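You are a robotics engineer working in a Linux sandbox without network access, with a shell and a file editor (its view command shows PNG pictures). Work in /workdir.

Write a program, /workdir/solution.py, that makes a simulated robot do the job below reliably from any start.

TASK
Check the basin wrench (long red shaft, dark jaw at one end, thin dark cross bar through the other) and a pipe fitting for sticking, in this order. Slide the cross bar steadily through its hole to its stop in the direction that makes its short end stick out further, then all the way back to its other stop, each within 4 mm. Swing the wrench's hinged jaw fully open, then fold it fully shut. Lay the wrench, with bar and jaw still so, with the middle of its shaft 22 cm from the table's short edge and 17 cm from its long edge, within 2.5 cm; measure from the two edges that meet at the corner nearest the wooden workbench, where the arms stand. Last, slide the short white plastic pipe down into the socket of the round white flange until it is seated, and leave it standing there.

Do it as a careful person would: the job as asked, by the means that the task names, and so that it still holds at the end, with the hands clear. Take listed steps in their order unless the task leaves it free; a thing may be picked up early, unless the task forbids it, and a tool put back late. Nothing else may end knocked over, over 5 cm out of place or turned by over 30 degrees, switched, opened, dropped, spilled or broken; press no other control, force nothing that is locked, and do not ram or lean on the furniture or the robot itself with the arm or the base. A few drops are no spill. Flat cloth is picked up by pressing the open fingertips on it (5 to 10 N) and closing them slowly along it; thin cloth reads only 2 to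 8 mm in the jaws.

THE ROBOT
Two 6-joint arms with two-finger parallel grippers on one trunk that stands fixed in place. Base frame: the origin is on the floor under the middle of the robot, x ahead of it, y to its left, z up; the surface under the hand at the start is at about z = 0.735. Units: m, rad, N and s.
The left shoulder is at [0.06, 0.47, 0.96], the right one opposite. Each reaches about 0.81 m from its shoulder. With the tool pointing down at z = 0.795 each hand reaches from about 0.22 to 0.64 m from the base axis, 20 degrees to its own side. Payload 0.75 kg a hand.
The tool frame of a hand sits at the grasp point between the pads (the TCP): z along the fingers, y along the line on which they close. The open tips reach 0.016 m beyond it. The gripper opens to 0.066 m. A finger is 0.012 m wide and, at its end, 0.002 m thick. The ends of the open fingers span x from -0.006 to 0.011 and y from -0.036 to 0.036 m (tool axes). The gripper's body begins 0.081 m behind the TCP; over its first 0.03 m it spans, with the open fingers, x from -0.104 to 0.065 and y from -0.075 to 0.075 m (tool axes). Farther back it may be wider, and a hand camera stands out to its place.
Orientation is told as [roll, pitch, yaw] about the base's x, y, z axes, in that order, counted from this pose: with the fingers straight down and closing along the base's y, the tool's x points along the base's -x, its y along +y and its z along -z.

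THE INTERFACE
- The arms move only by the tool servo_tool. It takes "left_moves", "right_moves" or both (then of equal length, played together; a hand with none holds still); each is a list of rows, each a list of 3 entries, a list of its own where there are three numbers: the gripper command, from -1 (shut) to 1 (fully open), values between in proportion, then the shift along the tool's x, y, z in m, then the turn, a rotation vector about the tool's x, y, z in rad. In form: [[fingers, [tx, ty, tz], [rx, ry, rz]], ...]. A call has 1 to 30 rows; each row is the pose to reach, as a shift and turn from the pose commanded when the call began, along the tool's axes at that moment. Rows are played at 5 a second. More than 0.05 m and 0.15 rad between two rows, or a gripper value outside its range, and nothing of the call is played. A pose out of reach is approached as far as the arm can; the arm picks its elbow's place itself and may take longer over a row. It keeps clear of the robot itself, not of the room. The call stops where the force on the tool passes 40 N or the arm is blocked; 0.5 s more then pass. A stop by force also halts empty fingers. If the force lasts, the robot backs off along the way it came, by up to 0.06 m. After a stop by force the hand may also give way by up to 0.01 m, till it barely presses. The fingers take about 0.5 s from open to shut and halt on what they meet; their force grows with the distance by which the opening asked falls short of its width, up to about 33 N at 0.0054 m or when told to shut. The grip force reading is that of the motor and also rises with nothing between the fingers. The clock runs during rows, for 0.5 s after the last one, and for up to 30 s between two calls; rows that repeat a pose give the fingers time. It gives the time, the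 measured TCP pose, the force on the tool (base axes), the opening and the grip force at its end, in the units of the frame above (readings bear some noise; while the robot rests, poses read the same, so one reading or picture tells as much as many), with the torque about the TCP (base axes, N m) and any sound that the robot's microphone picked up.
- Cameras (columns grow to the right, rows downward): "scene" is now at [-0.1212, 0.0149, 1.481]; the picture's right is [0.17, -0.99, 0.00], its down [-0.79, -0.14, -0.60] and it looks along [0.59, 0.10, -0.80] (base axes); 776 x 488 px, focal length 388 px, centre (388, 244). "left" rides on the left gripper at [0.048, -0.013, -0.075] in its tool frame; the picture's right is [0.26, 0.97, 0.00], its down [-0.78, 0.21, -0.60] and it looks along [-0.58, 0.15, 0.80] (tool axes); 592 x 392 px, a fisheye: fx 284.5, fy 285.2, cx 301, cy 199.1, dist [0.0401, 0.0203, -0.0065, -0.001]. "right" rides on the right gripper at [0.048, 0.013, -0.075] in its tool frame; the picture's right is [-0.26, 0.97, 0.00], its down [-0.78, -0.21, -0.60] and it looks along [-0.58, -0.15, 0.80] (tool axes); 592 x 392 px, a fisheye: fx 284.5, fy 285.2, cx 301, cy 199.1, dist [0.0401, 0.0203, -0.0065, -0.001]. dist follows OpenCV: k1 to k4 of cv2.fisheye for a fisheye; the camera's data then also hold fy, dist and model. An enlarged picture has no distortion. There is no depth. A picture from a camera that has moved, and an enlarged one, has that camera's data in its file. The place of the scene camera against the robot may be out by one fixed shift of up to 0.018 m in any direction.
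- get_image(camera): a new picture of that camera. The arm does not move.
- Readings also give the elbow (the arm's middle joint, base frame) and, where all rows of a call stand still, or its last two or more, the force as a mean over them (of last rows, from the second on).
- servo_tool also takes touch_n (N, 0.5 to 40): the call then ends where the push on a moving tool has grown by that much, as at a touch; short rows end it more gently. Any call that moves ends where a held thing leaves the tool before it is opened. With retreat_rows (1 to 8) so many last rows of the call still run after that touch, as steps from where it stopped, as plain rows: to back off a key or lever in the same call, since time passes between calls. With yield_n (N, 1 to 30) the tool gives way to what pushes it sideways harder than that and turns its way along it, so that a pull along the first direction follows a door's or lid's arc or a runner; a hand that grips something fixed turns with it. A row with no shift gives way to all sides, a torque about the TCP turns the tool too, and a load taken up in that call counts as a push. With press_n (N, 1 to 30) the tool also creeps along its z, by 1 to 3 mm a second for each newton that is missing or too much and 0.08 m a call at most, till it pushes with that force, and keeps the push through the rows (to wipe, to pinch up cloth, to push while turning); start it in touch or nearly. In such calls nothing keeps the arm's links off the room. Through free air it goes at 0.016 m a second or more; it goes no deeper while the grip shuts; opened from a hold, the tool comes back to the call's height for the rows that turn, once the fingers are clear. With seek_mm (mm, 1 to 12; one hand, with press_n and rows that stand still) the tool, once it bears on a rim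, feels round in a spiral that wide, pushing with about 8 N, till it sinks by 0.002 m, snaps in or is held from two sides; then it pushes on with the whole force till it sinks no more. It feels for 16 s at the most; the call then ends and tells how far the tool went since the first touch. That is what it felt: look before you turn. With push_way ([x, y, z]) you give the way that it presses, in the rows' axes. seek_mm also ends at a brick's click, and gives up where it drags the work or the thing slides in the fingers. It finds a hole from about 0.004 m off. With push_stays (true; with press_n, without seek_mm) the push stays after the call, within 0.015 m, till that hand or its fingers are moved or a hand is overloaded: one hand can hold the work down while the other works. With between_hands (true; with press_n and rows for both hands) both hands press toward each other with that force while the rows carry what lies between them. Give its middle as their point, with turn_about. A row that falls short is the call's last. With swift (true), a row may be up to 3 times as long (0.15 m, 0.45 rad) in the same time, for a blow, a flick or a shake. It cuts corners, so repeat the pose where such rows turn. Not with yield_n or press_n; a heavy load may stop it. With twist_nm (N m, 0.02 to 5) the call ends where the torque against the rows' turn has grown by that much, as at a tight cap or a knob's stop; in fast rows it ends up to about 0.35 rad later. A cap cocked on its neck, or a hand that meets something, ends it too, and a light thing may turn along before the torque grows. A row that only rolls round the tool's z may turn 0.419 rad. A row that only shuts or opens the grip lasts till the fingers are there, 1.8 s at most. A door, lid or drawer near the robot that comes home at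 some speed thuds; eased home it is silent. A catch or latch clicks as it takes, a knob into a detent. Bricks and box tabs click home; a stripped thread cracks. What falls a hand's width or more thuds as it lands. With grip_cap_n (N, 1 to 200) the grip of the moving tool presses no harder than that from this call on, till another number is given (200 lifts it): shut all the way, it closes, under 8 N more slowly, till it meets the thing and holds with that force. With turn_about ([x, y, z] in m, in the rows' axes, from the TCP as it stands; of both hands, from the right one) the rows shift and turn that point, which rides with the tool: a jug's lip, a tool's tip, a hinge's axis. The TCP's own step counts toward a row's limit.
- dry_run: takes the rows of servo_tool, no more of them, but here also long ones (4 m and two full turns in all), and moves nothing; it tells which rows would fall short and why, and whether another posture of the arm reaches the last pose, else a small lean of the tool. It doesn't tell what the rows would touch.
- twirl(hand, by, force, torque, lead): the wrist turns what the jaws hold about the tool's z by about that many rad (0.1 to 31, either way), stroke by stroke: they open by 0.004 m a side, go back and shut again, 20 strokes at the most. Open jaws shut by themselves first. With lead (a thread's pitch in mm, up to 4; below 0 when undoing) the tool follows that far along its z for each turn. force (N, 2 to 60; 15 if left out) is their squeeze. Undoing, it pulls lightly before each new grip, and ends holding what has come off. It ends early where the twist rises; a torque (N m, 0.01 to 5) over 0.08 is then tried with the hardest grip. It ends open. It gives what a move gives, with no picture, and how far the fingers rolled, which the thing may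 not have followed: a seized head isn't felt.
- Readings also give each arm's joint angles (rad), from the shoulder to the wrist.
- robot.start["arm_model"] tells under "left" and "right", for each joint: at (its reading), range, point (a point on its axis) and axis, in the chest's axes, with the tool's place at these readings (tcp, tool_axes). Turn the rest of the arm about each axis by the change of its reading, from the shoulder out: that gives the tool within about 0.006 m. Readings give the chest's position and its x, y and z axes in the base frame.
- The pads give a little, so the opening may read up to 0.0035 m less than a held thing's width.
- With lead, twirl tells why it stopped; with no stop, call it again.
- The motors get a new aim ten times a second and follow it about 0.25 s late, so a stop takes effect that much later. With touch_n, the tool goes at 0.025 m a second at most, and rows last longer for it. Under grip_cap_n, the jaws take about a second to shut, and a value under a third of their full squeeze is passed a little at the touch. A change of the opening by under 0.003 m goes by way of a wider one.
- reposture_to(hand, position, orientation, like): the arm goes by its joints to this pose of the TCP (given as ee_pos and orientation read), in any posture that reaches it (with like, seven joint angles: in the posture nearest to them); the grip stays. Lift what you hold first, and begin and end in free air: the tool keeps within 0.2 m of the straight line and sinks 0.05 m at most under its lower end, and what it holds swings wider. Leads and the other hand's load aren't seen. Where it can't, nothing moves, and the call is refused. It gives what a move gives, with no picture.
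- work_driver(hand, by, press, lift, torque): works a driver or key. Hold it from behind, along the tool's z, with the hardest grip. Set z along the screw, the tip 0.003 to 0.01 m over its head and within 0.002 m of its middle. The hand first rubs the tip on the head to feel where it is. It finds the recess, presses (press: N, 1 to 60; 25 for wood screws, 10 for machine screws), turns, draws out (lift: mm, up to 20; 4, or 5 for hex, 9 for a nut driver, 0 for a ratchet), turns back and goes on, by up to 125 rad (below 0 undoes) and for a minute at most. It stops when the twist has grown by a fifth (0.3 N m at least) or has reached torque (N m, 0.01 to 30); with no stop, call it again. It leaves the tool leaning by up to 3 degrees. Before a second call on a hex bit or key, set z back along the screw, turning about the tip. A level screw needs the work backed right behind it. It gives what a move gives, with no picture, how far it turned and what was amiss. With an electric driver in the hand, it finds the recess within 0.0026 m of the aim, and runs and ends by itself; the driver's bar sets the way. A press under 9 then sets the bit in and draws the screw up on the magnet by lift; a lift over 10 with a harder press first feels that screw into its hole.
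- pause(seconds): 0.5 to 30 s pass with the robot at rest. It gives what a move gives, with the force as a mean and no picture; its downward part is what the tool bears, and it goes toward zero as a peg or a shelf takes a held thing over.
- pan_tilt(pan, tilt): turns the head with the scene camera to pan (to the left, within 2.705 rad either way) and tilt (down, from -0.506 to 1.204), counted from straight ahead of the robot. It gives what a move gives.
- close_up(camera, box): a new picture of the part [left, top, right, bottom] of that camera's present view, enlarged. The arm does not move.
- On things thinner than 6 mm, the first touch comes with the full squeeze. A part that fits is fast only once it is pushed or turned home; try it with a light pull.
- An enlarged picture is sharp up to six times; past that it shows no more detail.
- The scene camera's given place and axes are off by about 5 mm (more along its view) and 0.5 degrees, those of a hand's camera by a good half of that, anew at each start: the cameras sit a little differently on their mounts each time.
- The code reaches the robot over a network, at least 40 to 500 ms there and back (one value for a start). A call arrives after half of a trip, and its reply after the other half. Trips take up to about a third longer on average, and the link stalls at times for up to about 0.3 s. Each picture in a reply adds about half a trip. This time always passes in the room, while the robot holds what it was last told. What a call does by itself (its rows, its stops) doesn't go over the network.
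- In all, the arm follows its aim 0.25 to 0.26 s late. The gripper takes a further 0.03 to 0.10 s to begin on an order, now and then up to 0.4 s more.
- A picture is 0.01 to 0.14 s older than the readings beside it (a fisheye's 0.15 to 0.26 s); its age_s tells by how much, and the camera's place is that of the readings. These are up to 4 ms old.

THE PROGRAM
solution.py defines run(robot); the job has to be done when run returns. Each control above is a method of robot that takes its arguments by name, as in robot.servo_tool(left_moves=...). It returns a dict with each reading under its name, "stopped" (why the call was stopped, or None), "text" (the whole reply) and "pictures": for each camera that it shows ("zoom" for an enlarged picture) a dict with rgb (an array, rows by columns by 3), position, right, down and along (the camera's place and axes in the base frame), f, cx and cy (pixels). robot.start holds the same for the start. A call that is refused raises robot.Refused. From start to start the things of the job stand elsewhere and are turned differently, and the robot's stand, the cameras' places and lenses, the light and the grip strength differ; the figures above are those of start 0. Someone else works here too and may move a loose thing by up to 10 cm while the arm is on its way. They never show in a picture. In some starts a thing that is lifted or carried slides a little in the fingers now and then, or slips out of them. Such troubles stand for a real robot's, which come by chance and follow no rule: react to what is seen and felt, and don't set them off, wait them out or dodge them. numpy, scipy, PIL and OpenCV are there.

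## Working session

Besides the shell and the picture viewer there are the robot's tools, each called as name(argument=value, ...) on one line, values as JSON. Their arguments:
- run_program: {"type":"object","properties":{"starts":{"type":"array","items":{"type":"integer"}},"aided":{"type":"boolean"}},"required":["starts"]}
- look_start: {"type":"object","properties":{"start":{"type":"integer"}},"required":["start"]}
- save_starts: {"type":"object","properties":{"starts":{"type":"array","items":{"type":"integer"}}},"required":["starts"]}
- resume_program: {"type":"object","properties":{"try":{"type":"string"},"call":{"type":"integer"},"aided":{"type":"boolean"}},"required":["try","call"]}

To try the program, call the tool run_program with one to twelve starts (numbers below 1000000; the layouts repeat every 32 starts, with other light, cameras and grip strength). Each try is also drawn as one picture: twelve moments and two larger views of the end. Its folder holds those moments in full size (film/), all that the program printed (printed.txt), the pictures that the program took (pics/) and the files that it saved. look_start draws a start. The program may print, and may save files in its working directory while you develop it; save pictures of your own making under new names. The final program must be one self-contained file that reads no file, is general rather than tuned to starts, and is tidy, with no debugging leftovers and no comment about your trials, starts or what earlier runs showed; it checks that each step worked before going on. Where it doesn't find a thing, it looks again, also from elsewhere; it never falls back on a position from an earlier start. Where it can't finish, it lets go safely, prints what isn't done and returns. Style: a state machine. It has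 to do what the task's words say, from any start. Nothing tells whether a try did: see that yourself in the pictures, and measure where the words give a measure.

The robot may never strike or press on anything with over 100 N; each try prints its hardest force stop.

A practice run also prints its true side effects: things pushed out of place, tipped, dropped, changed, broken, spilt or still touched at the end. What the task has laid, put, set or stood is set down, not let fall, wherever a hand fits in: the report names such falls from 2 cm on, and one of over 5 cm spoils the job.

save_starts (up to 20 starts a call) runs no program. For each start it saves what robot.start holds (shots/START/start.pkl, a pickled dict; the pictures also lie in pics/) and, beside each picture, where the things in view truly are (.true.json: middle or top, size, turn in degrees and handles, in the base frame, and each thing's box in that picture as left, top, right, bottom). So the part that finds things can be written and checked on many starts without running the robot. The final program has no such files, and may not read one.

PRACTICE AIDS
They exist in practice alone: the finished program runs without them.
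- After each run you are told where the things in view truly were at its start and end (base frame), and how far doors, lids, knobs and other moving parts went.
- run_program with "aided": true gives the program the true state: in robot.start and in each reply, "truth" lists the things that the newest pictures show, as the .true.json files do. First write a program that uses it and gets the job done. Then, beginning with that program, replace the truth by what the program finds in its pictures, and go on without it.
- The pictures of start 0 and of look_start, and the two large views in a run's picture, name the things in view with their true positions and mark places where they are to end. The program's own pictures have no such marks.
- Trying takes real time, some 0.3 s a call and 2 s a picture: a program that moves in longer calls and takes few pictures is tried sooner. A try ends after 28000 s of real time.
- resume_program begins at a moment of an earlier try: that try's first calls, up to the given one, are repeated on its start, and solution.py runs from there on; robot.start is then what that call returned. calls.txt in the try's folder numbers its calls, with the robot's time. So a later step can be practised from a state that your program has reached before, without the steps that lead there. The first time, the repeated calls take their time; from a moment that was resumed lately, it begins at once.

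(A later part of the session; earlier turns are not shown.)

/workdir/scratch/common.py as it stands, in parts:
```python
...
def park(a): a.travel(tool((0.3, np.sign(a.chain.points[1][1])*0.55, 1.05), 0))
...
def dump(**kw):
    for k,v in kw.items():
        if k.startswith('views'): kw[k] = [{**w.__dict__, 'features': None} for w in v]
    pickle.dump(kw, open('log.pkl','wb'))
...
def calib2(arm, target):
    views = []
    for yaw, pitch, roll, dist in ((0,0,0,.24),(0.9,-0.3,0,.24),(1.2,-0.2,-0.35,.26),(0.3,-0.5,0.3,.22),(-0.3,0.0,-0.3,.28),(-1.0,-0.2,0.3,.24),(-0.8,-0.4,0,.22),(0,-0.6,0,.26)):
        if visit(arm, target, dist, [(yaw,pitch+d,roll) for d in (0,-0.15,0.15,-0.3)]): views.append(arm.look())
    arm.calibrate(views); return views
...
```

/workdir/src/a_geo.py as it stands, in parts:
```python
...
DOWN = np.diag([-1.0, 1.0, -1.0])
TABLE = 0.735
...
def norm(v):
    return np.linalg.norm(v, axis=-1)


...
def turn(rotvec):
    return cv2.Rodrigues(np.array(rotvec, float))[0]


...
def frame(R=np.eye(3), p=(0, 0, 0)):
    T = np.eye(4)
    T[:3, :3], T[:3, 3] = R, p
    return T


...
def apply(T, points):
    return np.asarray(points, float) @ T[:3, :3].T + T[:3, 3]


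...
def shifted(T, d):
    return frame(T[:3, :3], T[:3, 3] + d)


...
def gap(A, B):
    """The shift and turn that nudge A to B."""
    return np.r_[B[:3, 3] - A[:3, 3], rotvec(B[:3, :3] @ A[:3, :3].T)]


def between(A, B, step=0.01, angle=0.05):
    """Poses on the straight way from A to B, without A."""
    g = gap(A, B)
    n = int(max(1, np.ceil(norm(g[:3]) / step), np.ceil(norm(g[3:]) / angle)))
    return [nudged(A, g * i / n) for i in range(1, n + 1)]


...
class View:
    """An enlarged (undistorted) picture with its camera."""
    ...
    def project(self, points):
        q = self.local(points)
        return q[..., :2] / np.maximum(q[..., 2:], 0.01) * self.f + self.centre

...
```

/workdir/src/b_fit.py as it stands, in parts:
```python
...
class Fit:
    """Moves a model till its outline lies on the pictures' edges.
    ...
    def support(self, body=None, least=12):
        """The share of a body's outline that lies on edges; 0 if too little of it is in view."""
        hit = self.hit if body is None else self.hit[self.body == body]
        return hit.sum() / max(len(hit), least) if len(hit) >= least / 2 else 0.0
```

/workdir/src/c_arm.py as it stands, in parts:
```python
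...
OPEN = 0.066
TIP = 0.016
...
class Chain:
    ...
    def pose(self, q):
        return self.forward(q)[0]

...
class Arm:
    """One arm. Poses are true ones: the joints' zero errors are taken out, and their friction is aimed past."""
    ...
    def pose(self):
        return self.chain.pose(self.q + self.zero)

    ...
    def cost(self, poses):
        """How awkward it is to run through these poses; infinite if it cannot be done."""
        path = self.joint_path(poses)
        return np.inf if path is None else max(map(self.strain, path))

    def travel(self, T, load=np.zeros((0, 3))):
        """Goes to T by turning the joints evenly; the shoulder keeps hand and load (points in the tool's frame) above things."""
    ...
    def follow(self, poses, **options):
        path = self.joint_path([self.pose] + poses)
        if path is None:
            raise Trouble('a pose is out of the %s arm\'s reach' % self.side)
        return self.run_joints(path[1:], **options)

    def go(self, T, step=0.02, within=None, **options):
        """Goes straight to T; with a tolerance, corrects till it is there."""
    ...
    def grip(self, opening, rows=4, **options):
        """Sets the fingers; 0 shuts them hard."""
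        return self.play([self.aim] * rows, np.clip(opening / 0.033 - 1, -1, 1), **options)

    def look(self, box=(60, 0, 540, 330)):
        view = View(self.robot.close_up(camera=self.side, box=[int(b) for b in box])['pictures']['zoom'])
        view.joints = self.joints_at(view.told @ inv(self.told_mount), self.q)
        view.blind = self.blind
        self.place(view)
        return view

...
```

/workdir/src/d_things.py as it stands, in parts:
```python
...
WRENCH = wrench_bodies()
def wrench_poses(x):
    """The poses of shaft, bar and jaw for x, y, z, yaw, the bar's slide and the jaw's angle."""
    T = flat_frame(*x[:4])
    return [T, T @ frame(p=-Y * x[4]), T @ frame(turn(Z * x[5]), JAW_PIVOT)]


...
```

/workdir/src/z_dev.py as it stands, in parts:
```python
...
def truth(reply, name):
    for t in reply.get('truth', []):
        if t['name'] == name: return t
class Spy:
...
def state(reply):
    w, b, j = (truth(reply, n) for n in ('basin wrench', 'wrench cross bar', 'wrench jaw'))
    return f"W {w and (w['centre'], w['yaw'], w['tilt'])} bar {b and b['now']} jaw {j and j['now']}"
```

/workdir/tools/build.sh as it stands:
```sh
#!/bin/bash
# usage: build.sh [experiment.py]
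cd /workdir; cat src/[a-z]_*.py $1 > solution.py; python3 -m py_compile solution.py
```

look_start(start=3)

```text
t: 0.0
left_ee_pos: [0.3687, 0.3159, 1.0248]
left_orientation: [0.004, 0.01, 0.0]
left_force: [-0.4, 0.0, 0.1]
left_ft_torque: [0.01, -0.03, -0.01]
left_grip_width: 0.0661
left_grasp_force: 0.1
left_joint angles: [0.463, -0.033, 0.0, 1.728, 0.002, 1.457, 0.461]
left_elbow: [0.1057, 0.4473, 1.2625]
right_ee_pos: [0.2889, -0.0083, 0.9245]
right_orientation: [-0.014, 0.007, 0.003]
right_force: [0.2, 0.4, 0.2]
right_ft_torque: [-0.01, -0.02, 0.04]
right_grip_width: 0.066
right_grasp_force: 0.1
right_joint angles: [1.11, 0.614, 0.0, 1.11, 0.0, 1.431, 1.107]
right_elbow: [0.16, -0.2723, 1.1685]
chest position: [0.0002, -0.0, 0.9601]
chest axes: [[1.0, 0.0004, 0.0], [-0.0004, 1.0, 0.0], [0.0, 0.0, 1.0]]
head pan, tilt: [-0.182, 0.998]
pictures: runs/017_start3/pics/000_scene.png, runs/017_start3/pics/000_right.png, runs/017_start3/pics/000_left.png
```

View /workdir/runs/017_start3/pics/000_scene.png

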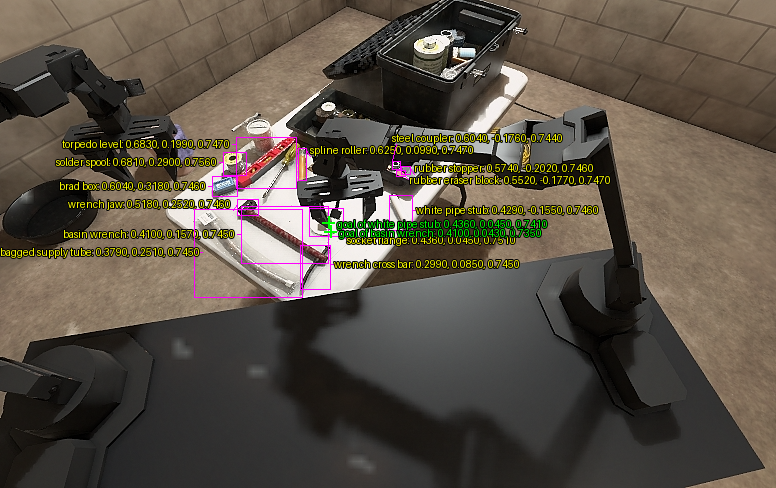

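```bash
cd /workdir; cat > scratch/e9.py <<'EOF'
def pinch(point, closing, lean, depth):
    R = turn(Z*(closing-np.pi/2)) @ turn(Y*lean) @ DOWN
    return frame(R, point - R @ [0.004, 0, TIP-depth])
def scene_look(robot, whole, c, half):
    uv = whole.project([[c[0]+a*half[0], c[1]+b*half[1], TABLE] for a in (-1,1) for b in (-1,1)])
    box = np.r_[np.maximum(uv.min(0),0), np.minimum(uv.max(0),[776,488])].round().astype(int).tolist()
    return View(robot.close_up(camera='scene', box=box)['pictures']['zoom'])
def tx(robot):
    w, b, j = (truth(robot.last, n) for n in ('basin wrench', 'wrench cross bar', 'wrench jaw'))
    return [*w['centre'][:2], 0.746, np.radians(w['yaw']), b['now'] if b else 0.008, np.radians(j['now']) if j else 0]
def run(robot):
    robot = Spy(robot)
    L, R = Arm(robot,'left'), Arm(robot,'right')
    park(L); park(R); robot.pan_tilt(pan=0.0, tilt=0.85)
    whole = View(robot.close_up(camera='scene', box=[0,0,776,488])['pictures']['zoom']); S = [whole]
    T0 = robot.last['truth']; x = tx(robot)
    for y in (-0.3, 0, 0.3): S.append(scene_look(robot, whole, (0.43,y), (0.25,0.3)))
    for n, h in (('basin wrench',0.17), ('white pipe stub',0.08), ('socket flange',0.08)):
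        t = truth({'truth':T0}, n)
        if t: S.append(scene_look(robot, whole, t['centre'], (h,h)))
    dump(views_scene=S, truth=T0)
    def options(x, d):
        W, B, J = wrench_poses(x); p = apply(B, (-0.1206, -0.023, -0.002)); out = []
        for a in (L, R):
            for e in (0, np.pi):
                for lean in (0, -0.15, 0.15):
                    T = pinch(p, x[3]+0.1+e, lean, 0.0055)
                    out.append((a.cost([shifted(T, Z*0.05), T, shifted(T, -W[:3,1]*d)]) + abs(lean), a, T, e, lean))
        return sorted(out, key=lambda o: o[0])
    c, arm, T, e, lean = options(x, 0.028)[0]
    V = calib2(arm, x[:3]); press = (0.0, 0.005, 0.010)[int(x[0]*1000) % 3]
    print(arm.side, round(c,2), e, lean, 'press', press)
    for target in (0.036, -0.006):
        for _ in range(3):
            x = tx(robot); c, _, T, e, lean = [o for o in options(x, target-x[4]) if o[1] is arm][0]
            arm.travel(shifted(T, Z*0.06)); V.append(arm.look())
            if norm(np.subtract(tx(robot), x)[:2]) < 0.003: break
        f = max((Fit(V[-1:], WRENCH, wrench_poses, np.array(x)+[dx,dy,0,0,0,0], [.01,.01,.001,.03,.003,0], (0.012,0.008,0.004,0.002)) for dx,dy in ((0,0),(.008,0),(-.008,0),(0,.008),(0,-.008))), key=lambda f: f.support()); x = f.x
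        c, _, T, e, lean = [o for o in options(x, target-x[4]) if o[1] is arm][0]
        arm.grip(0.032); arm.go(shifted(T, Z*0.025), 0.012, 0.0015); arm.go(T, 0.006, 0.001); s0 = state(robot.last); arm.grip(0); w = arm.width
        T1 = shifted(T, -Z*press); arm.go(T1, 0.004, free=False); z = arm.pose[2,3]-T[2,3]
        E = shifted(T1, -wrench_poses(x)[0][:3,1]*(target-x[4]))
        arm.follow(between(T1, E, 0.0018), free=False)
        print(target, 'fit', x[4].round(4), round(f.support(),2), s0, 'w', w, 'dz', z.round(4), '->', state(robot.last), (gap(arm.pose, shifted(E, Z*press))[:3]*1000).round(1), arm.reply['stopped'] or '')
        V.append(arm.look())
        arm.go(shifted(arm.pose, Z*0.0005), free=False); arm.grip(0.032); arm.go(shifted(arm.pose, Z*0.04), 0.012); arm.grip(OPEN)
    V.append(arm.look()); print('end', state(robot.last))
    dump(views_scene=S, truth=T0, views=V, side=arm.side, zero=arm.zero, mount=arm.mount)
EOF
tools/build.sh "scratch/common.py scratch/e9.py"
```

```text
(no output)
```

run_program(starts=[33,37,60,50,54,42], aided=true)

```text
start 33: the program ran to its end; ended at 97 s after 63 calls; force stops 1, the hardest at 40 N; side effects: none; picture: runs/018_start33/film.png
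truly, at the start (base frame, m): wrench cross bar middle [0.243, 0.091, 0.744], slid to 0.008 (shut 0.0, open 0.03); wrench jaw middle [0.462, 0.258, 0.746], turned to 0.2 degrees (shut 0.0, open 60.0); basin wrench middle [0.353, 0.162, 0.745], turned 46.0 degrees; white pipe stub middle [0.358, -0.076, 0.746], turned 89.0 degrees; socket flange middle [0.419, 0.059, 0.751], turned 163.0 degrees; rubber eraser block middle [0.517, -0.142, 0.747], turned 35.0 degrees; bagged supply tube middle [0.344, 0.286, 0.745], turned 43.0 degrees; square key middle [0.544, -0.14, 0.742], turned -56.0 degrees; dark nut middle [0.552, -0.13, 0.741], turned 45.0 degrees; rubber stopper middle [0.539, -0.167, 0.746], turned 45.0 degrees; carpenter pencil middle [0.569, -0.104, 0.741], turned 27.0 degrees; large roller wheel middle [0.501, 0.14, 0.747], turned to 0.7 degrees (shut 0.0, open 360.0); brass slug middle [0.565, -0.121, 0.741], turned 45.0 degrees; steel coupler middle [0.569, -0.141, 0.744], turned 45.0 degrees; rubber washer middle [0.587, -0.12, 0.74], turned 45.0 degrees; large socket middle [0.601, -0.108, 0.748], turned 45.0 degrees
truly, at the end (base frame, m): wrench cross bar middle [0.242, 0.091, 0.744], slid to 0.0056 (shut 0.0, open 0.03); wrench jaw middle [0.461, 0.258, 0.746], turned to 0.3 degrees (shut 0.0, open 60.0); basin wrench middle [0.354, 0.162, 0.745], turned 47.0 degrees; white pipe stub middle [0.358, -0.076, 0.746], turned 89.0 degrees; socket flange middle [0.419, 0.059, 0.751], turned 163.0 degrees; large roller wheel middle [0.501, 0.14, 0.747], turned to 0.7 degrees (shut 0.0, open 360.0); bagged supply tube middle [0.344, 0.286, 0.745], turned 43.0 degrees; rubber eraser block middle [0.517, -0.142, 0.747], turned 35.0 degrees; midget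 wrench pouch middle [0.587, 0.056, 0.738], turned 44.0 degrees; spline roller middle [0.59, 0.135, 0.747], turned -3.0 degrees; square key middle [0.544, -0.14, 0.742], turned -56.0 degrees; carpenter pencil middle [0.569, -0.104, 0.741], turned 27.0 degrees; rubber stopper middle [0.539, -0.167, 0.746], turned 45.0 degrees; steel coupler middle [0.569, -0.141, 0.744], turned 45.0 degrees; amber screwdriver middle [0.603, -0.039, 0.751], turned -134.0 degrees; large socket middle [0.601, -0.108, 0.748], turned 45.0 degrees
truly, parts that move: wrench cross bar slides from 0 (shut) to 30 (open) mm: 8 at the start, 5.6 to 10.6 on the way, 5.6 at the end; wrench jaw turns from 0 (shut) to 60 (open) degrees: 0.2 at the start, 0 to 0.3 on the way, 0.3 at the end; large roller wheel turns from 0 (shut) to 360 (open) degrees: 0.7 at the start, 0.7 to 0.7 on the way, 0.7 at the end; left tool box latch turns from 0 (shut) to 100 (open) degrees: 84 at the start, 84 to 84 on the way, 84 at the end; small roller wheel turns from 0 (shut) to 360 (open) degrees: 0.4 at the start, 0.4 to 0.4 on the way, 0.4 at the end
calibrated left 783 True [ 0.   -0.04 -0.47  3.5  -0.92 -0.99] [1.  1.3 0.5] [ 0.15  0.06 -0.02] 0.18
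left 0.0 0 0 press 0.01
0.036 fit 0.008 0.56 W ([0.353, 0.162, 0.745], 46.0, 0) bar 0.008 jaw 0.2 w 0.0089 dz 0.0003 -> W ([0.354, 0.162, 0.745], 47.0, 0) bar 0.0102 jaw 0.1 [ 17.9 -17.3  -0.1] stopped in row 3 (left hand): the force on the tool passed its limit at 40 N (the readings are from after the stop); the commanded pose is now the measured one
-0.006 fit 0.0096 0.58 W ([0.354, 0.161, 0.745], 47.0, 0) bar 0.0097 jaw 0.0 w 0.0089 dz 0.0005 -> W ([0.354, 0.162, 0.745], 47.0, 0) bar 0.0057 jaw 0.3 [-7.6  7.7 -0.3] 
end W ([0.354, 0.162, 0.745], 47.0, 0) bar 0.0056 jaw 0.3

start 37: the program ran to its end; ended at 96 s after 58 calls; force stops 0; side effects: none; picture: runs/018_start37/film.png
truly, at the start (base frame, m): wrench cross bar middle [0.248, -0.08, 0.744], slid to 0.008 (shut 0.0, open 0.03); wrench jaw middle [0.521, -0.117, 0.746], turned to 0.2 degrees (shut 0.0, open 60.0); basin wrench middle [0.376, -0.108, 0.745], turned 1.0 degrees; white pipe stub middle [0.252, -0.333, 0.746], turned -4.0 degrees; socket flange middle [0.38, -0.293, 0.751], turned -90.0 degrees; bagged supply tube middle [0.445, -0.041, 0.745], turned -2.0 degrees; large roller wheel middle [0.453, -0.256, 0.747], turned to 0.7 degrees (shut 0.0, open 360.0); midget wrench pouch middle [0.455, -0.375, 0.738], turned -1.0 degrees; spline roller middle [0.512, -0.322, 0.747], turned -48.0 degrees; amber screwdriver middle [0.399, -0.453, 0.751], turned -179.0 degrees; small socket middle [0.503, -0.45, 0.75], turned 0.0 degrees; half-inch wrench middle [0.458, -0.467, 0.741], turned 0.0 degrees; thin wrench middle [0.455, -0.479, 0.745], turned -4.0 degrees; large screwdriver middle [0.563, -0.29, 0.748], turned 108.0 degrees; small roller wheel middle [0.571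, -0.387, 0.747], turned to 0.4 degrees (shut 0.0, open 360.0); small wrench middle [0.529, -0.449, 0.741], turned 0.0 degrees
truly, at the end (base frame, m): wrench cross bar middle [0.254, -0.076, 0.744], slid to 0.0062 (shut 0.0, open 0.03); wrench jaw middle [0.527, -0.114, 0.746], turned to 0.4 degrees (shut 0.0, open 60.0); basin wrench middle [0.383, -0.105, 0.745], turned 1.0 degrees; white pipe stub middle [0.252, -0.333, 0.746], turned -4.0 degrees; socket flange middle [0.38, -0.293, 0.751], turned -90.0 degrees; bagged supply tube middle [0.445, -0.041, 0.745], turned -2.0 degrees; large roller wheel middle [0.453, -0.256, 0.747], turned to 0.7 degrees (shut 0.0, open 360.0); midget wrench pouch middle [0.455, -0.375, 0.738], turned -1.0 degrees; spline roller middle [0.512, -0.322, 0.747], turned -48.0 degrees; rubber eraser block middle [0.265, -0.466, 0.747], turned -10.0 degrees; square key middle [0.286, -0.484, 0.742], turned -101.0 degrees; carpenter pencil middle [0.329, -0.475, 0.741], turned -18.0 degrees; rubber stopper middle [0.263, -0.499, 0.746], turned 0.0 degrees; steel coupler middle [0.302, -0.502, 0.744], turned 0.0 degrees; large socket middle [0.349, -0.501, 0.748], turned 0.0 degrees; large screwdriver middle [0.563, -0.29, 0.748], turned 108.0 degrees
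truly, parts that move: wrench cross bar slides from 0 (shut) to 30 (open) mm: 8 at the start, 6.2 to 18.8 on the way, 6.2 at the end; wrench jaw turns from 0 (shut) to 60 (open) degrees: 0.2 at the start, 0.2 to 1 on the way, 0.4 at the end; large roller wheel turns from 0 (shut) to 360 (open) degrees: 0.7 at the start, 0.7 to 0.7 on the way, 0.7 at the end; small roller wheel turns from 0 (shut) to 360 (open) degrees: 0.4 at the start, 0.4 to 0.4 on the way, 0.4 at the end; left tool box latch turns from 0 (shut) to 100 (open) degrees: 84 at the start, 84 to 84 on the way, 84 at the end
calibrated right 854 True [ 0.   -0.06  0.03 -1.39  1.36 -0.72] [ 1.3 -1.4  3.5] [ 0.01 -0.19  0.02] 0.24
right 0.47 0 0 press 0.005
0.036 fit 0.0075 0.74 W ([0.376, -0.108, 0.745], 1.0, 0) bar 0.008 jaw 0.2 w 0.0089 dz 0.0 -> W ([0.378, -0.114, 0.745], 4.0, 0) bar 0.0171 jaw 1.0 [-2.  -8.2 -0.1] 
-0.006 fit 0.0182 0.69 W ([0.378, -0.114, 0.745], 4.0, 0) bar 0.0188 jaw 1.0 w 0.009 dz -0.0004 -> W ([0.383, -0.108, 0.745], 3.0, 0) bar 0.0068 jaw 0.4 [-4.2  3.3  0.6] 
end W ([0.383, -0.105, 0.745], 1.0, 0) bar 0.0062 jaw 0.4

start 60: the program ran to its end; ended at 109 s after 61 calls; force stops 5, the hardest at 49 N; side effects: none; picture: runs/018_start60/film.png
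truly, at the start (base frame, m): wrench cross bar middle [0.298, 0.47, 0.744], slid to 0.008 (shut 0.0, open 0.03); wrench jaw middle [0.571, 0.433, 0.746], turned to 0.2 degrees (shut 0.0, open 60.0); basin wrench middle [0.427, 0.442, 0.745], turned 1.0 degrees; folding table top [0.55, -0.05, 0.735], turned -90.0 degrees; white pipe stub middle [0.297, 0.299, 0.746], turned -49.0 degrees; socket flange middle [0.461, 0.283, 0.751], turned -166.0 degrees; rubber stopper middle [0.363, 0.051, 0.746], turned 0.0 degrees; left tool box latch middle [0.307, -0.235, 0.924], turned to 84.0 degrees (shut 0.0, open 100.0); rubber eraser block middle [0.365, 0.084, 0.747], turned -10.0 degrees; green cap middle [0.374, -0.069, 0.744], turned 0.0 degrees; wooden dowel middle [0.392, -0.041, 0.741], turned -2.0 degrees; steel coupler middle [0.402, 0.048, 0.744], turned 0.0 degrees; square key middle [0.386, 0.066, 0.742], turned -101.0 degrees; bright nut middle [0.362, -0.089, 0.741], turned 0.0 degrees; dark nut middle [0.398, 0.067, 0.741], turned 0.0 degrees; pocket screwdriver middle [0.433, -0.057, 0.744], turned -4.0 degrees
truly, at the end (base frame, m): wrench cross bar middle [0.31, 0.48, 0.744], slid to 0.0 (shut 0.0, open 0.03); wrench jaw middle [0.583, 0.436, 0.746], turned to 0.7 degrees (shut 0.0, open 60.0); basin wrench middle [0.439, 0.445, 0.745], turned 2.0 degrees; folding table top [0.55, -0.05, 0.735], turned -90.0 degrees; white pipe stub middle [0.297, 0.299, 0.746], turned -49.0 degrees; socket flange middle [0.461, 0.283, 0.751], turned -166.0 degrees; right tool box latch middle [0.307, -0.531, 0.924], turned to 84.0 degrees (shut 0.0, open 100.0); bagged supply tube middle [0.546, 0.509, 0.745], turned -2.0 degrees; large roller wheel middle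 [0.553, 0.294, 0.747], turned to 0.7 degrees (shut 0.0, open 360.0); braided connector middle [0.427, -0.444, 0.816], turned -90.0 degrees; copper pipe middle [0.449, -0.469, 0.803], turned 4.0 degrees; oil tin cap middle [0.441, -0.59, 0.787], turned 100.0 degrees; hand cleaner jar middle [0.485, -0.522, 0.791], turned 119.0 degrees; tool box middle [0.477, -0.383, 0.834], turned -90.0 degrees; cutting oil tin middle [0.477, -0.584, 0.787], turned 100.0 degrees; ferrule pack middle [0.467, -0.424, 0.801], turned -102.0 degrees
truly, parts that move: wrench cross bar slides from 0 (shut) to 30 (open) mm: 8 at the start, -0 to 9.7 on the way, 0 at the end; wrench jaw turns from 0 (shut) to 60 (open) degrees: 0.2 at the start, -0 to 0.7 on the way, 0.7 at the end; left tool box latch turns from 0 (shut) to 100 (open) degrees: 84 at the start, 84 to 84 on the way, 84 at the end; right tool box latch turns from 0 (shut) to 100 (open) degrees: 84 at the start, 84 to 84 on the way, 84 at the end; large roller wheel turns from 0 (shut) to 360 (open) degrees: 0.7 at the start, 0.7 to 0.7 on the way, 0.7 at the end
calibrated left 665 True [ 0.   -0.01  0.02 -4.06 -4.1  -8.45] [-0.6  1.2 -1.5] [-0.05  0.21  0.04] 0.14
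left 0.27 0 0.15 press 0.005
0.036 fit 0.0077 0.55 W ([0.427, 0.442, 0.745], 1.0, 0) bar 0.008 jaw 0.2 w 0.0288 dz 0.0016 -> W ([0.429, 0.441, 0.745], 2.0, 1) bar 0.0097 jaw -0.0 [  0.2 -24.8  -1.7] stopped in row 6 (left hand): the force on the tool passed its limit at 40 N (the readings are from after the stop); the commanded pose is now the measured one
-0.006 fit 0.0093 0.55 W ([0.43, 0.442, 0.745], 2.0, 0) bar 0.0096 jaw -0.0 w 0.0089 dz 0.0022 -> W ([0.439, 0.444, 0.745], 2.0, 0) bar 0.0007 jaw 0.7 [-7.5  3.4 -2.1] 
end W ([0.439, 0.445, 0.745], 2.0, 0) bar 0.0 jaw 0.7

start 50: the program ran to its end; ended at 119 s after 62 calls; force stops 1, the hardest at 40 N; side effects: none; picture: runs/018_start50/film.png
truly, at the start (base frame, m): wrench cross bar middle [0.338, -0.007, 0.744], slid to 0.008 (shut 0.0, open 0.03); wrench jaw middle [0.557, 0.159, 0.746], turned to 0.2 degrees (shut 0.0, open 60.0); basin wrench middle [0.449, 0.064, 0.745], turned 46.0 degrees; white pipe stub middle [0.394, -0.111, 0.746], turned -172.0 degrees; socket flange middle [0.491, -0.04, 0.751], turned 133.0 degrees; bagged supply tube middle [0.379, 0.251, 0.745], turned 43.0 degrees; brad box middle [0.604, 0.317, 0.746], turned 108.0 degrees; large roller wheel middle [0.537, 0.104, 0.747], turned to 0.7 degrees (shut 0.0, open 360.0); solder spool middle [0.681, 0.29, 0.756], turned 5.0 degrees; torpedo level middle [0.683, 0.198, 0.747], turned 136.0 degrees; rubber eraser block middle [0.552, -0.177, 0.747], turned 35.0 degrees; spline roller middle [0.625, 0.099, 0.747], turned -3.0 degrees; square key middle [0.58, -0.175, 0.742], turned -56.0 degrees; rubber stopper middle [0.574, -0.202, 0.746], turned 45.0 degrees; dark nut middle [0.588, -0.166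, 0.741], turned 45.0 degrees; large screwdriver middle [0.639, 0.158, 0.748], turned 153.0 degrees
truly, at the end (base frame, m): wrench cross bar middle [0.356, -0.021, 0.744], slid to 0.0187 (shut 0.0, open 0.03); wrench jaw middle [0.559, 0.163, 0.746], turned to 0.9 degrees (shut 0.0, open 60.0); basin wrench middle [0.455, 0.063, 0.745], turned 49.0 degrees; white pipe stub middle [0.394, -0.111, 0.746], turned -172.0 degrees; socket flange middle [0.491, -0.04, 0.751], turned 133.0 degrees; rubber eraser block middle [0.552, -0.177, 0.747], turned 35.0 degrees; large roller wheel middle [0.537, 0.104, 0.747], turned to 0.7 degrees (shut 0.0, open 360.0); rubber stopper middle [0.574, -0.202, 0.746], turned 45.0 degrees; midget wrench pouch middle [0.622, 0.021, 0.738], turned 44.0 degrees; large socket middle [0.636, -0.143, 0.748], turned 45.0 degrees; spline roller middle [0.625, 0.099, 0.747], turned -3.0 degrees; thin wrench middle [0.695, -0.052, 0.745], turned 41.0 degrees; medium wrench middle [0.708, -0.058, 0.742], turned 45.0 degrees; bagged supply tube middle [0.379, 0.251, 0.745], turned 43.0 degrees; tote tray middle [0.732, -0.108, 0.763], turned 48.0 degrees; large screwdriver middle [0.639, 0.158, 0.748], turned 153.0 degrees
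truly, parts that move: wrench cross bar slides from 0 (shut) to 30 (open) mm: 8 at the start, 7.8 to 18.8 on the way, 18.7 at the end; wrench jaw turns from 0 (shut) to 60 (open) degrees: 0.2 at the start, 0.2 to 0.9 on the way, 0.9 at the end; large roller wheel turns from 0 (shut) to 360 (open) degrees: 0.7 at the start, 0.7 to 0.7 on the way, 0.7 at the end
calibrated right 1009 True [ 0.   -0.   -0.16  0.92  0.73  0.86] [-2.   3.9  2. ] [ 0.09 -0.04 -0.  ] 0.13
right 0.0 0 0 press 0.01
0.036 fit 0.0073 0.7 W ([0.449, 0.064, 0.745], 46.0, 0) bar 0.008 jaw 0.2 w 0.0092 dz -0.0005 -> W ([0.455, 0.063, 0.745], 49.0, 0) bar 0.0186 jaw 0.7 [ 1.6 -7.7  0.2] 
-0.006 fit 0.0182 0.71 W ([0.455, 0.062, 0.745], 49.0, 0) bar 0.0187 jaw 0.7 w 0.0088 dz -0.0001 -> W ([0.455, 0.063, 0.745], 49.0, 1) bar 0.0187 jaw 0.9 [-19.2  16.    0. ] stopped in row 4 (right hand): the force on the tool passed its limit at 40 N (the readings are from after the stop); the commanded pose is now the measured one
end W ([0.455, 0.063, 0.745], 49.0, 0) bar 0.0187 jaw 0.9

start 54: the program ran to its end; ended at 114 s after 57 calls; force stops 0; side effects: none; picture: runs/018_start54/film.png
truly, at the start (base frame, m): wrench cross bar middle [0.231, 0.05, 0.744], slid to 0.008 (shut 0.0, open 0.03); wrench jaw middle [0.45, 0.217, 0.746], turned to 0.2 degrees (shut 0.0, open 60.0); basin wrench middle [0.342, 0.121, 0.745], turned 46.0 degrees; white pipe stub middle [0.523, -0.075, 0.746], turned 51.0 degrees; socket flange middle [0.395, -0.008, 0.751], turned 43.0 degrees; bagged supply tube middle [0.379, 0.251, 0.745], turned 43.0 degrees; brad box middle [0.604, 0.318, 0.746], turned 108.0 degrees; solder spool middle [0.681, 0.29, 0.756], turned 5.0 degrees; large roller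 wheel middle [0.537, 0.104, 0.747], turned to 0.7 degrees (shut 0.0, open 360.0); torpedo level middle [0.683, 0.199, 0.747], turned 136.0 degrees; spline roller middle [0.625, 0.1, 0.747], turned -3.0 degrees; bagged drain plug middle [0.765, 0.21, 0.775], turned -45.0 degrees; large screwdriver middle [0.639, 0.158, 0.748], turned 153.0 degrees; rubber eraser block middle [0.552, -0.177, 0.747], turned 35.0 degrees
truly, at the end (base frame, m): wrench cross bar middle [0.23, 0.047, 0.744], slid to -0.0 (shut 0.0, open 0.03); wrench jaw middle [0.449, 0.216, 0.746], turned to 0.4 degrees (shut 0.0, open 60.0); basin wrench middle [0.344, 0.117, 0.745], turned 49.0 degrees; folding table top [0.778, -0.141, 0.735], turned -45.0 degrees; white pipe stub middle [0.523, -0.075, 0.746], turned 51.0 degrees; socket flange middle [0.395, -0.008, 0.751], turned 43.0 degrees; bagged supply tube middle [0.379, 0.251, 0.745], turned 43.0 degrees; large roller wheel middle [0.537, 0.104, 0.747], turned to 0.7 degrees (shut 0.0, open 360.0); rubber eraser block middle [0.552, -0.177, 0.747], turned 35.0 degrees; midget wrench pouch middle [0.622, 0.021, 0.738], turned 44.0 degrees; carpenter pencil middle [0.604, -0.139, 0.741], turned 27.0 degrees; spline roller middle [0.625, 0.1, 0.747], turned -3.0 degrees; rubber stopper middle [0.574, -0.202, 0.746], turned 45.0 degrees; steel coupler middle [0.604, -0.176, 0.744], turned 45.0 degrees; large socket middle [0.637, -0.143, 0.748], turned 45.0 degrees; half-inch wrench middle [0.689, -0.041, 0.741], turned 45.0 degrees
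truly, parts that move: wrench cross bar slides from 0 (shut) to 30 (open) mm: 8 at the start, -0 to 30 on the way, -0 at the end; wrench jaw turns from 0 (shut) to 60 (open) degrees: 0.2 at the start, -0 to 0.4 on the way, 0.4 at the end; large roller wheel turns from 0 (shut) to 360 (open) degrees: 0.7 at the start, 0.7 to 0.7 on the way, 0.7 at the end; small roller wheel turns from 0 (shut) to 360 (open) degrees: 0.4 at the start, 0.4 to 0.4 on the way, 0.4 at the end
calibrated left 783 True [ 0.   -0.03  0.11  0.07  0.76 -1.52] [-1.5  0.5  5.4] [ 0.05 -0.21 -0.05] 0.16
left 0.09 0 0 press 0.0
0.036 fit 0.003 0.6 W ([0.342, 0.121, 0.745], 46.0, 0) bar 0.008 jaw 0.2 w 0.0089 dz 0.0007 -> W ([0.344, 0.117, 0.745], 48.0, 0) bar 0.03 jaw -0.0 [ 1.1 -0.2 -0.6] 
-0.006 fit 0.0267 0.57 W ([0.344, 0.117, 0.745], 49.0, 0) bar 0.03 jaw -0.0 w 0.0091 dz -0.001 -> W ([0.344, 0.117, 0.745], 49.0, 0) bar -0.0 jaw 0.4 [-1.3  2.  -1.5] 
end W ([0.344, 0.117, 0.745], 49.0, 0) bar -0.0 jaw 0.4

start 42: the program ran to its end; ended at 122 s after 70 calls; force stops 0; side effects: none; picture: runs/018_start42/film.png
truly, at the start (base frame, m): wrench cross bar middle [0.323, 0.077, 0.744], slid to 0.008 (shut 0.0, open 0.03); wrench jaw middle [0.542, 0.244, 0.746], turned to 0.2 degrees (shut 0.0, open 60.0); basin wrench middle [0.433, 0.149, 0.745], turned 46.0 degrees; white pipe stub middle [0.3, -0.055, 0.746], turned -35.0 degrees; socket flange middle [0.451, -0.003, 0.751], turned 16.0 degrees; bagged supply tube middle [0.379, 0.251, 0.745], turned 43.0 degrees; brad box middle [0.604, 0.318, 0.746], turned 108.0 degrees; large roller wheel middle [0.536, 0.103, 0.747], turned to 0.8 degrees (shut 0.0, open 360.0); solder spool middle [0.681, 0.29, 0.756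], turned 5.0 degrees; rubber eraser block middle [0.552, -0.177, 0.747], turned 35.0 degrees; torpedo level middle [0.683, 0.199, 0.747], turned 136.0 degrees; spline roller middle [0.625, 0.099, 0.747], turned -3.0 degrees; square key middle [0.58, -0.175, 0.742], turned -56.0 degrees; rubber stopper middle [0.574, -0.202, 0.746], turned 45.0 degrees
truly, at the end (base frame, m): wrench cross bar middle [0.319, 0.081, 0.744], slid to 0.0 (shut 0.0, open 0.03); wrench jaw middle [0.541, 0.245, 0.746], turned to 1.0 degrees (shut 0.0, open 60.0); basin wrench middle [0.434, 0.148, 0.745], turned 47.0 degrees; white pipe stub middle [0.3, -0.055, 0.746], turned -35.0 degrees; socket flange middle [0.451, -0.003, 0.751], turned 16.0 degrees; large roller wheel middle [0.536, 0.103, 0.747], turned to 0.8 degrees (shut 0.0, open 360.0); bagged supply tube middle [0.377, 0.254, 0.745], turned 42.0 degrees; midget wrench pouch middle [0.622, 0.021, 0.738], turned 44.0 degrees; spline roller middle [0.625, 0.099, 0.747], turned -3.0 degrees; carpenter pencil middle [0.604, -0.139, 0.741], turned 27.0 degrees; rubber stopper middle [0.574, -0.202, 0.746], turned 45.0 degrees; steel coupler middle [0.604, -0.176, 0.744], turned 45.0 degrees; large socket middle [0.637, -0.143, 0.748], turned 45.0 degrees; large screwdriver middle [0.639, 0.158, 0.748], turned 153.0 degrees; thin wrench middle [0.695, -0.052, 0.745], turned 41.0 degrees; torpedo level middle [0.683, 0.199, 0.747], turned 136.0 degrees
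truly, parts that move: wrench cross bar slides from 0 (shut) to 30 (open) mm: 8 at the start, -0 to 30 on the way, 0 at the end; wrench jaw turns from 0 (shut) to 60 (open) degrees: 0.2 at the start, 0.1 to 1.1 on the way, 1 at the end; large roller wheel turns from 0 (shut) to 360 (open) degrees: 0.8 at the start, 0.8 to 0.8 on the way, 0.8 at the end; small roller wheel turns from 0 (shut) to 360 (open) degrees: 0.1 at the start, 0.1 to 0.1 on the way, 0.1 at the end
calibrated left 719 True [ 0.   -0.04 -0.25  0.02 -1.75  1.31] [-3.6  1.9  6.2] [-0.35  0.04 -0.01] 0.19
left 0.07 0 0 press 0.005
0.036 fit 0.0078 0.59 W ([0.433, 0.149, 0.745], 46.0, 1) bar 0.008 jaw 0.2 w 0.0089 dz -0.0005 -> W ([0.435, 0.146, 0.745], 48.0, 1) bar 0.03 jaw 0.1 [0.8 0.5 0.3] 
-0.006 fit 0.0291 0.58 W ([0.435, 0.146, 0.745], 48.0, 0) bar 0.03 jaw 0.1 w 0.0088 dz -0.0021 -> W ([0.434, 0.148, 0.745], 47.0, 0) bar -0.0 jaw 1.0 [-2.5  1.4  1.5] 
end W ([0.434, 0.148, 0.745], 47.0, 0) bar 0.0 jaw 1.0
```

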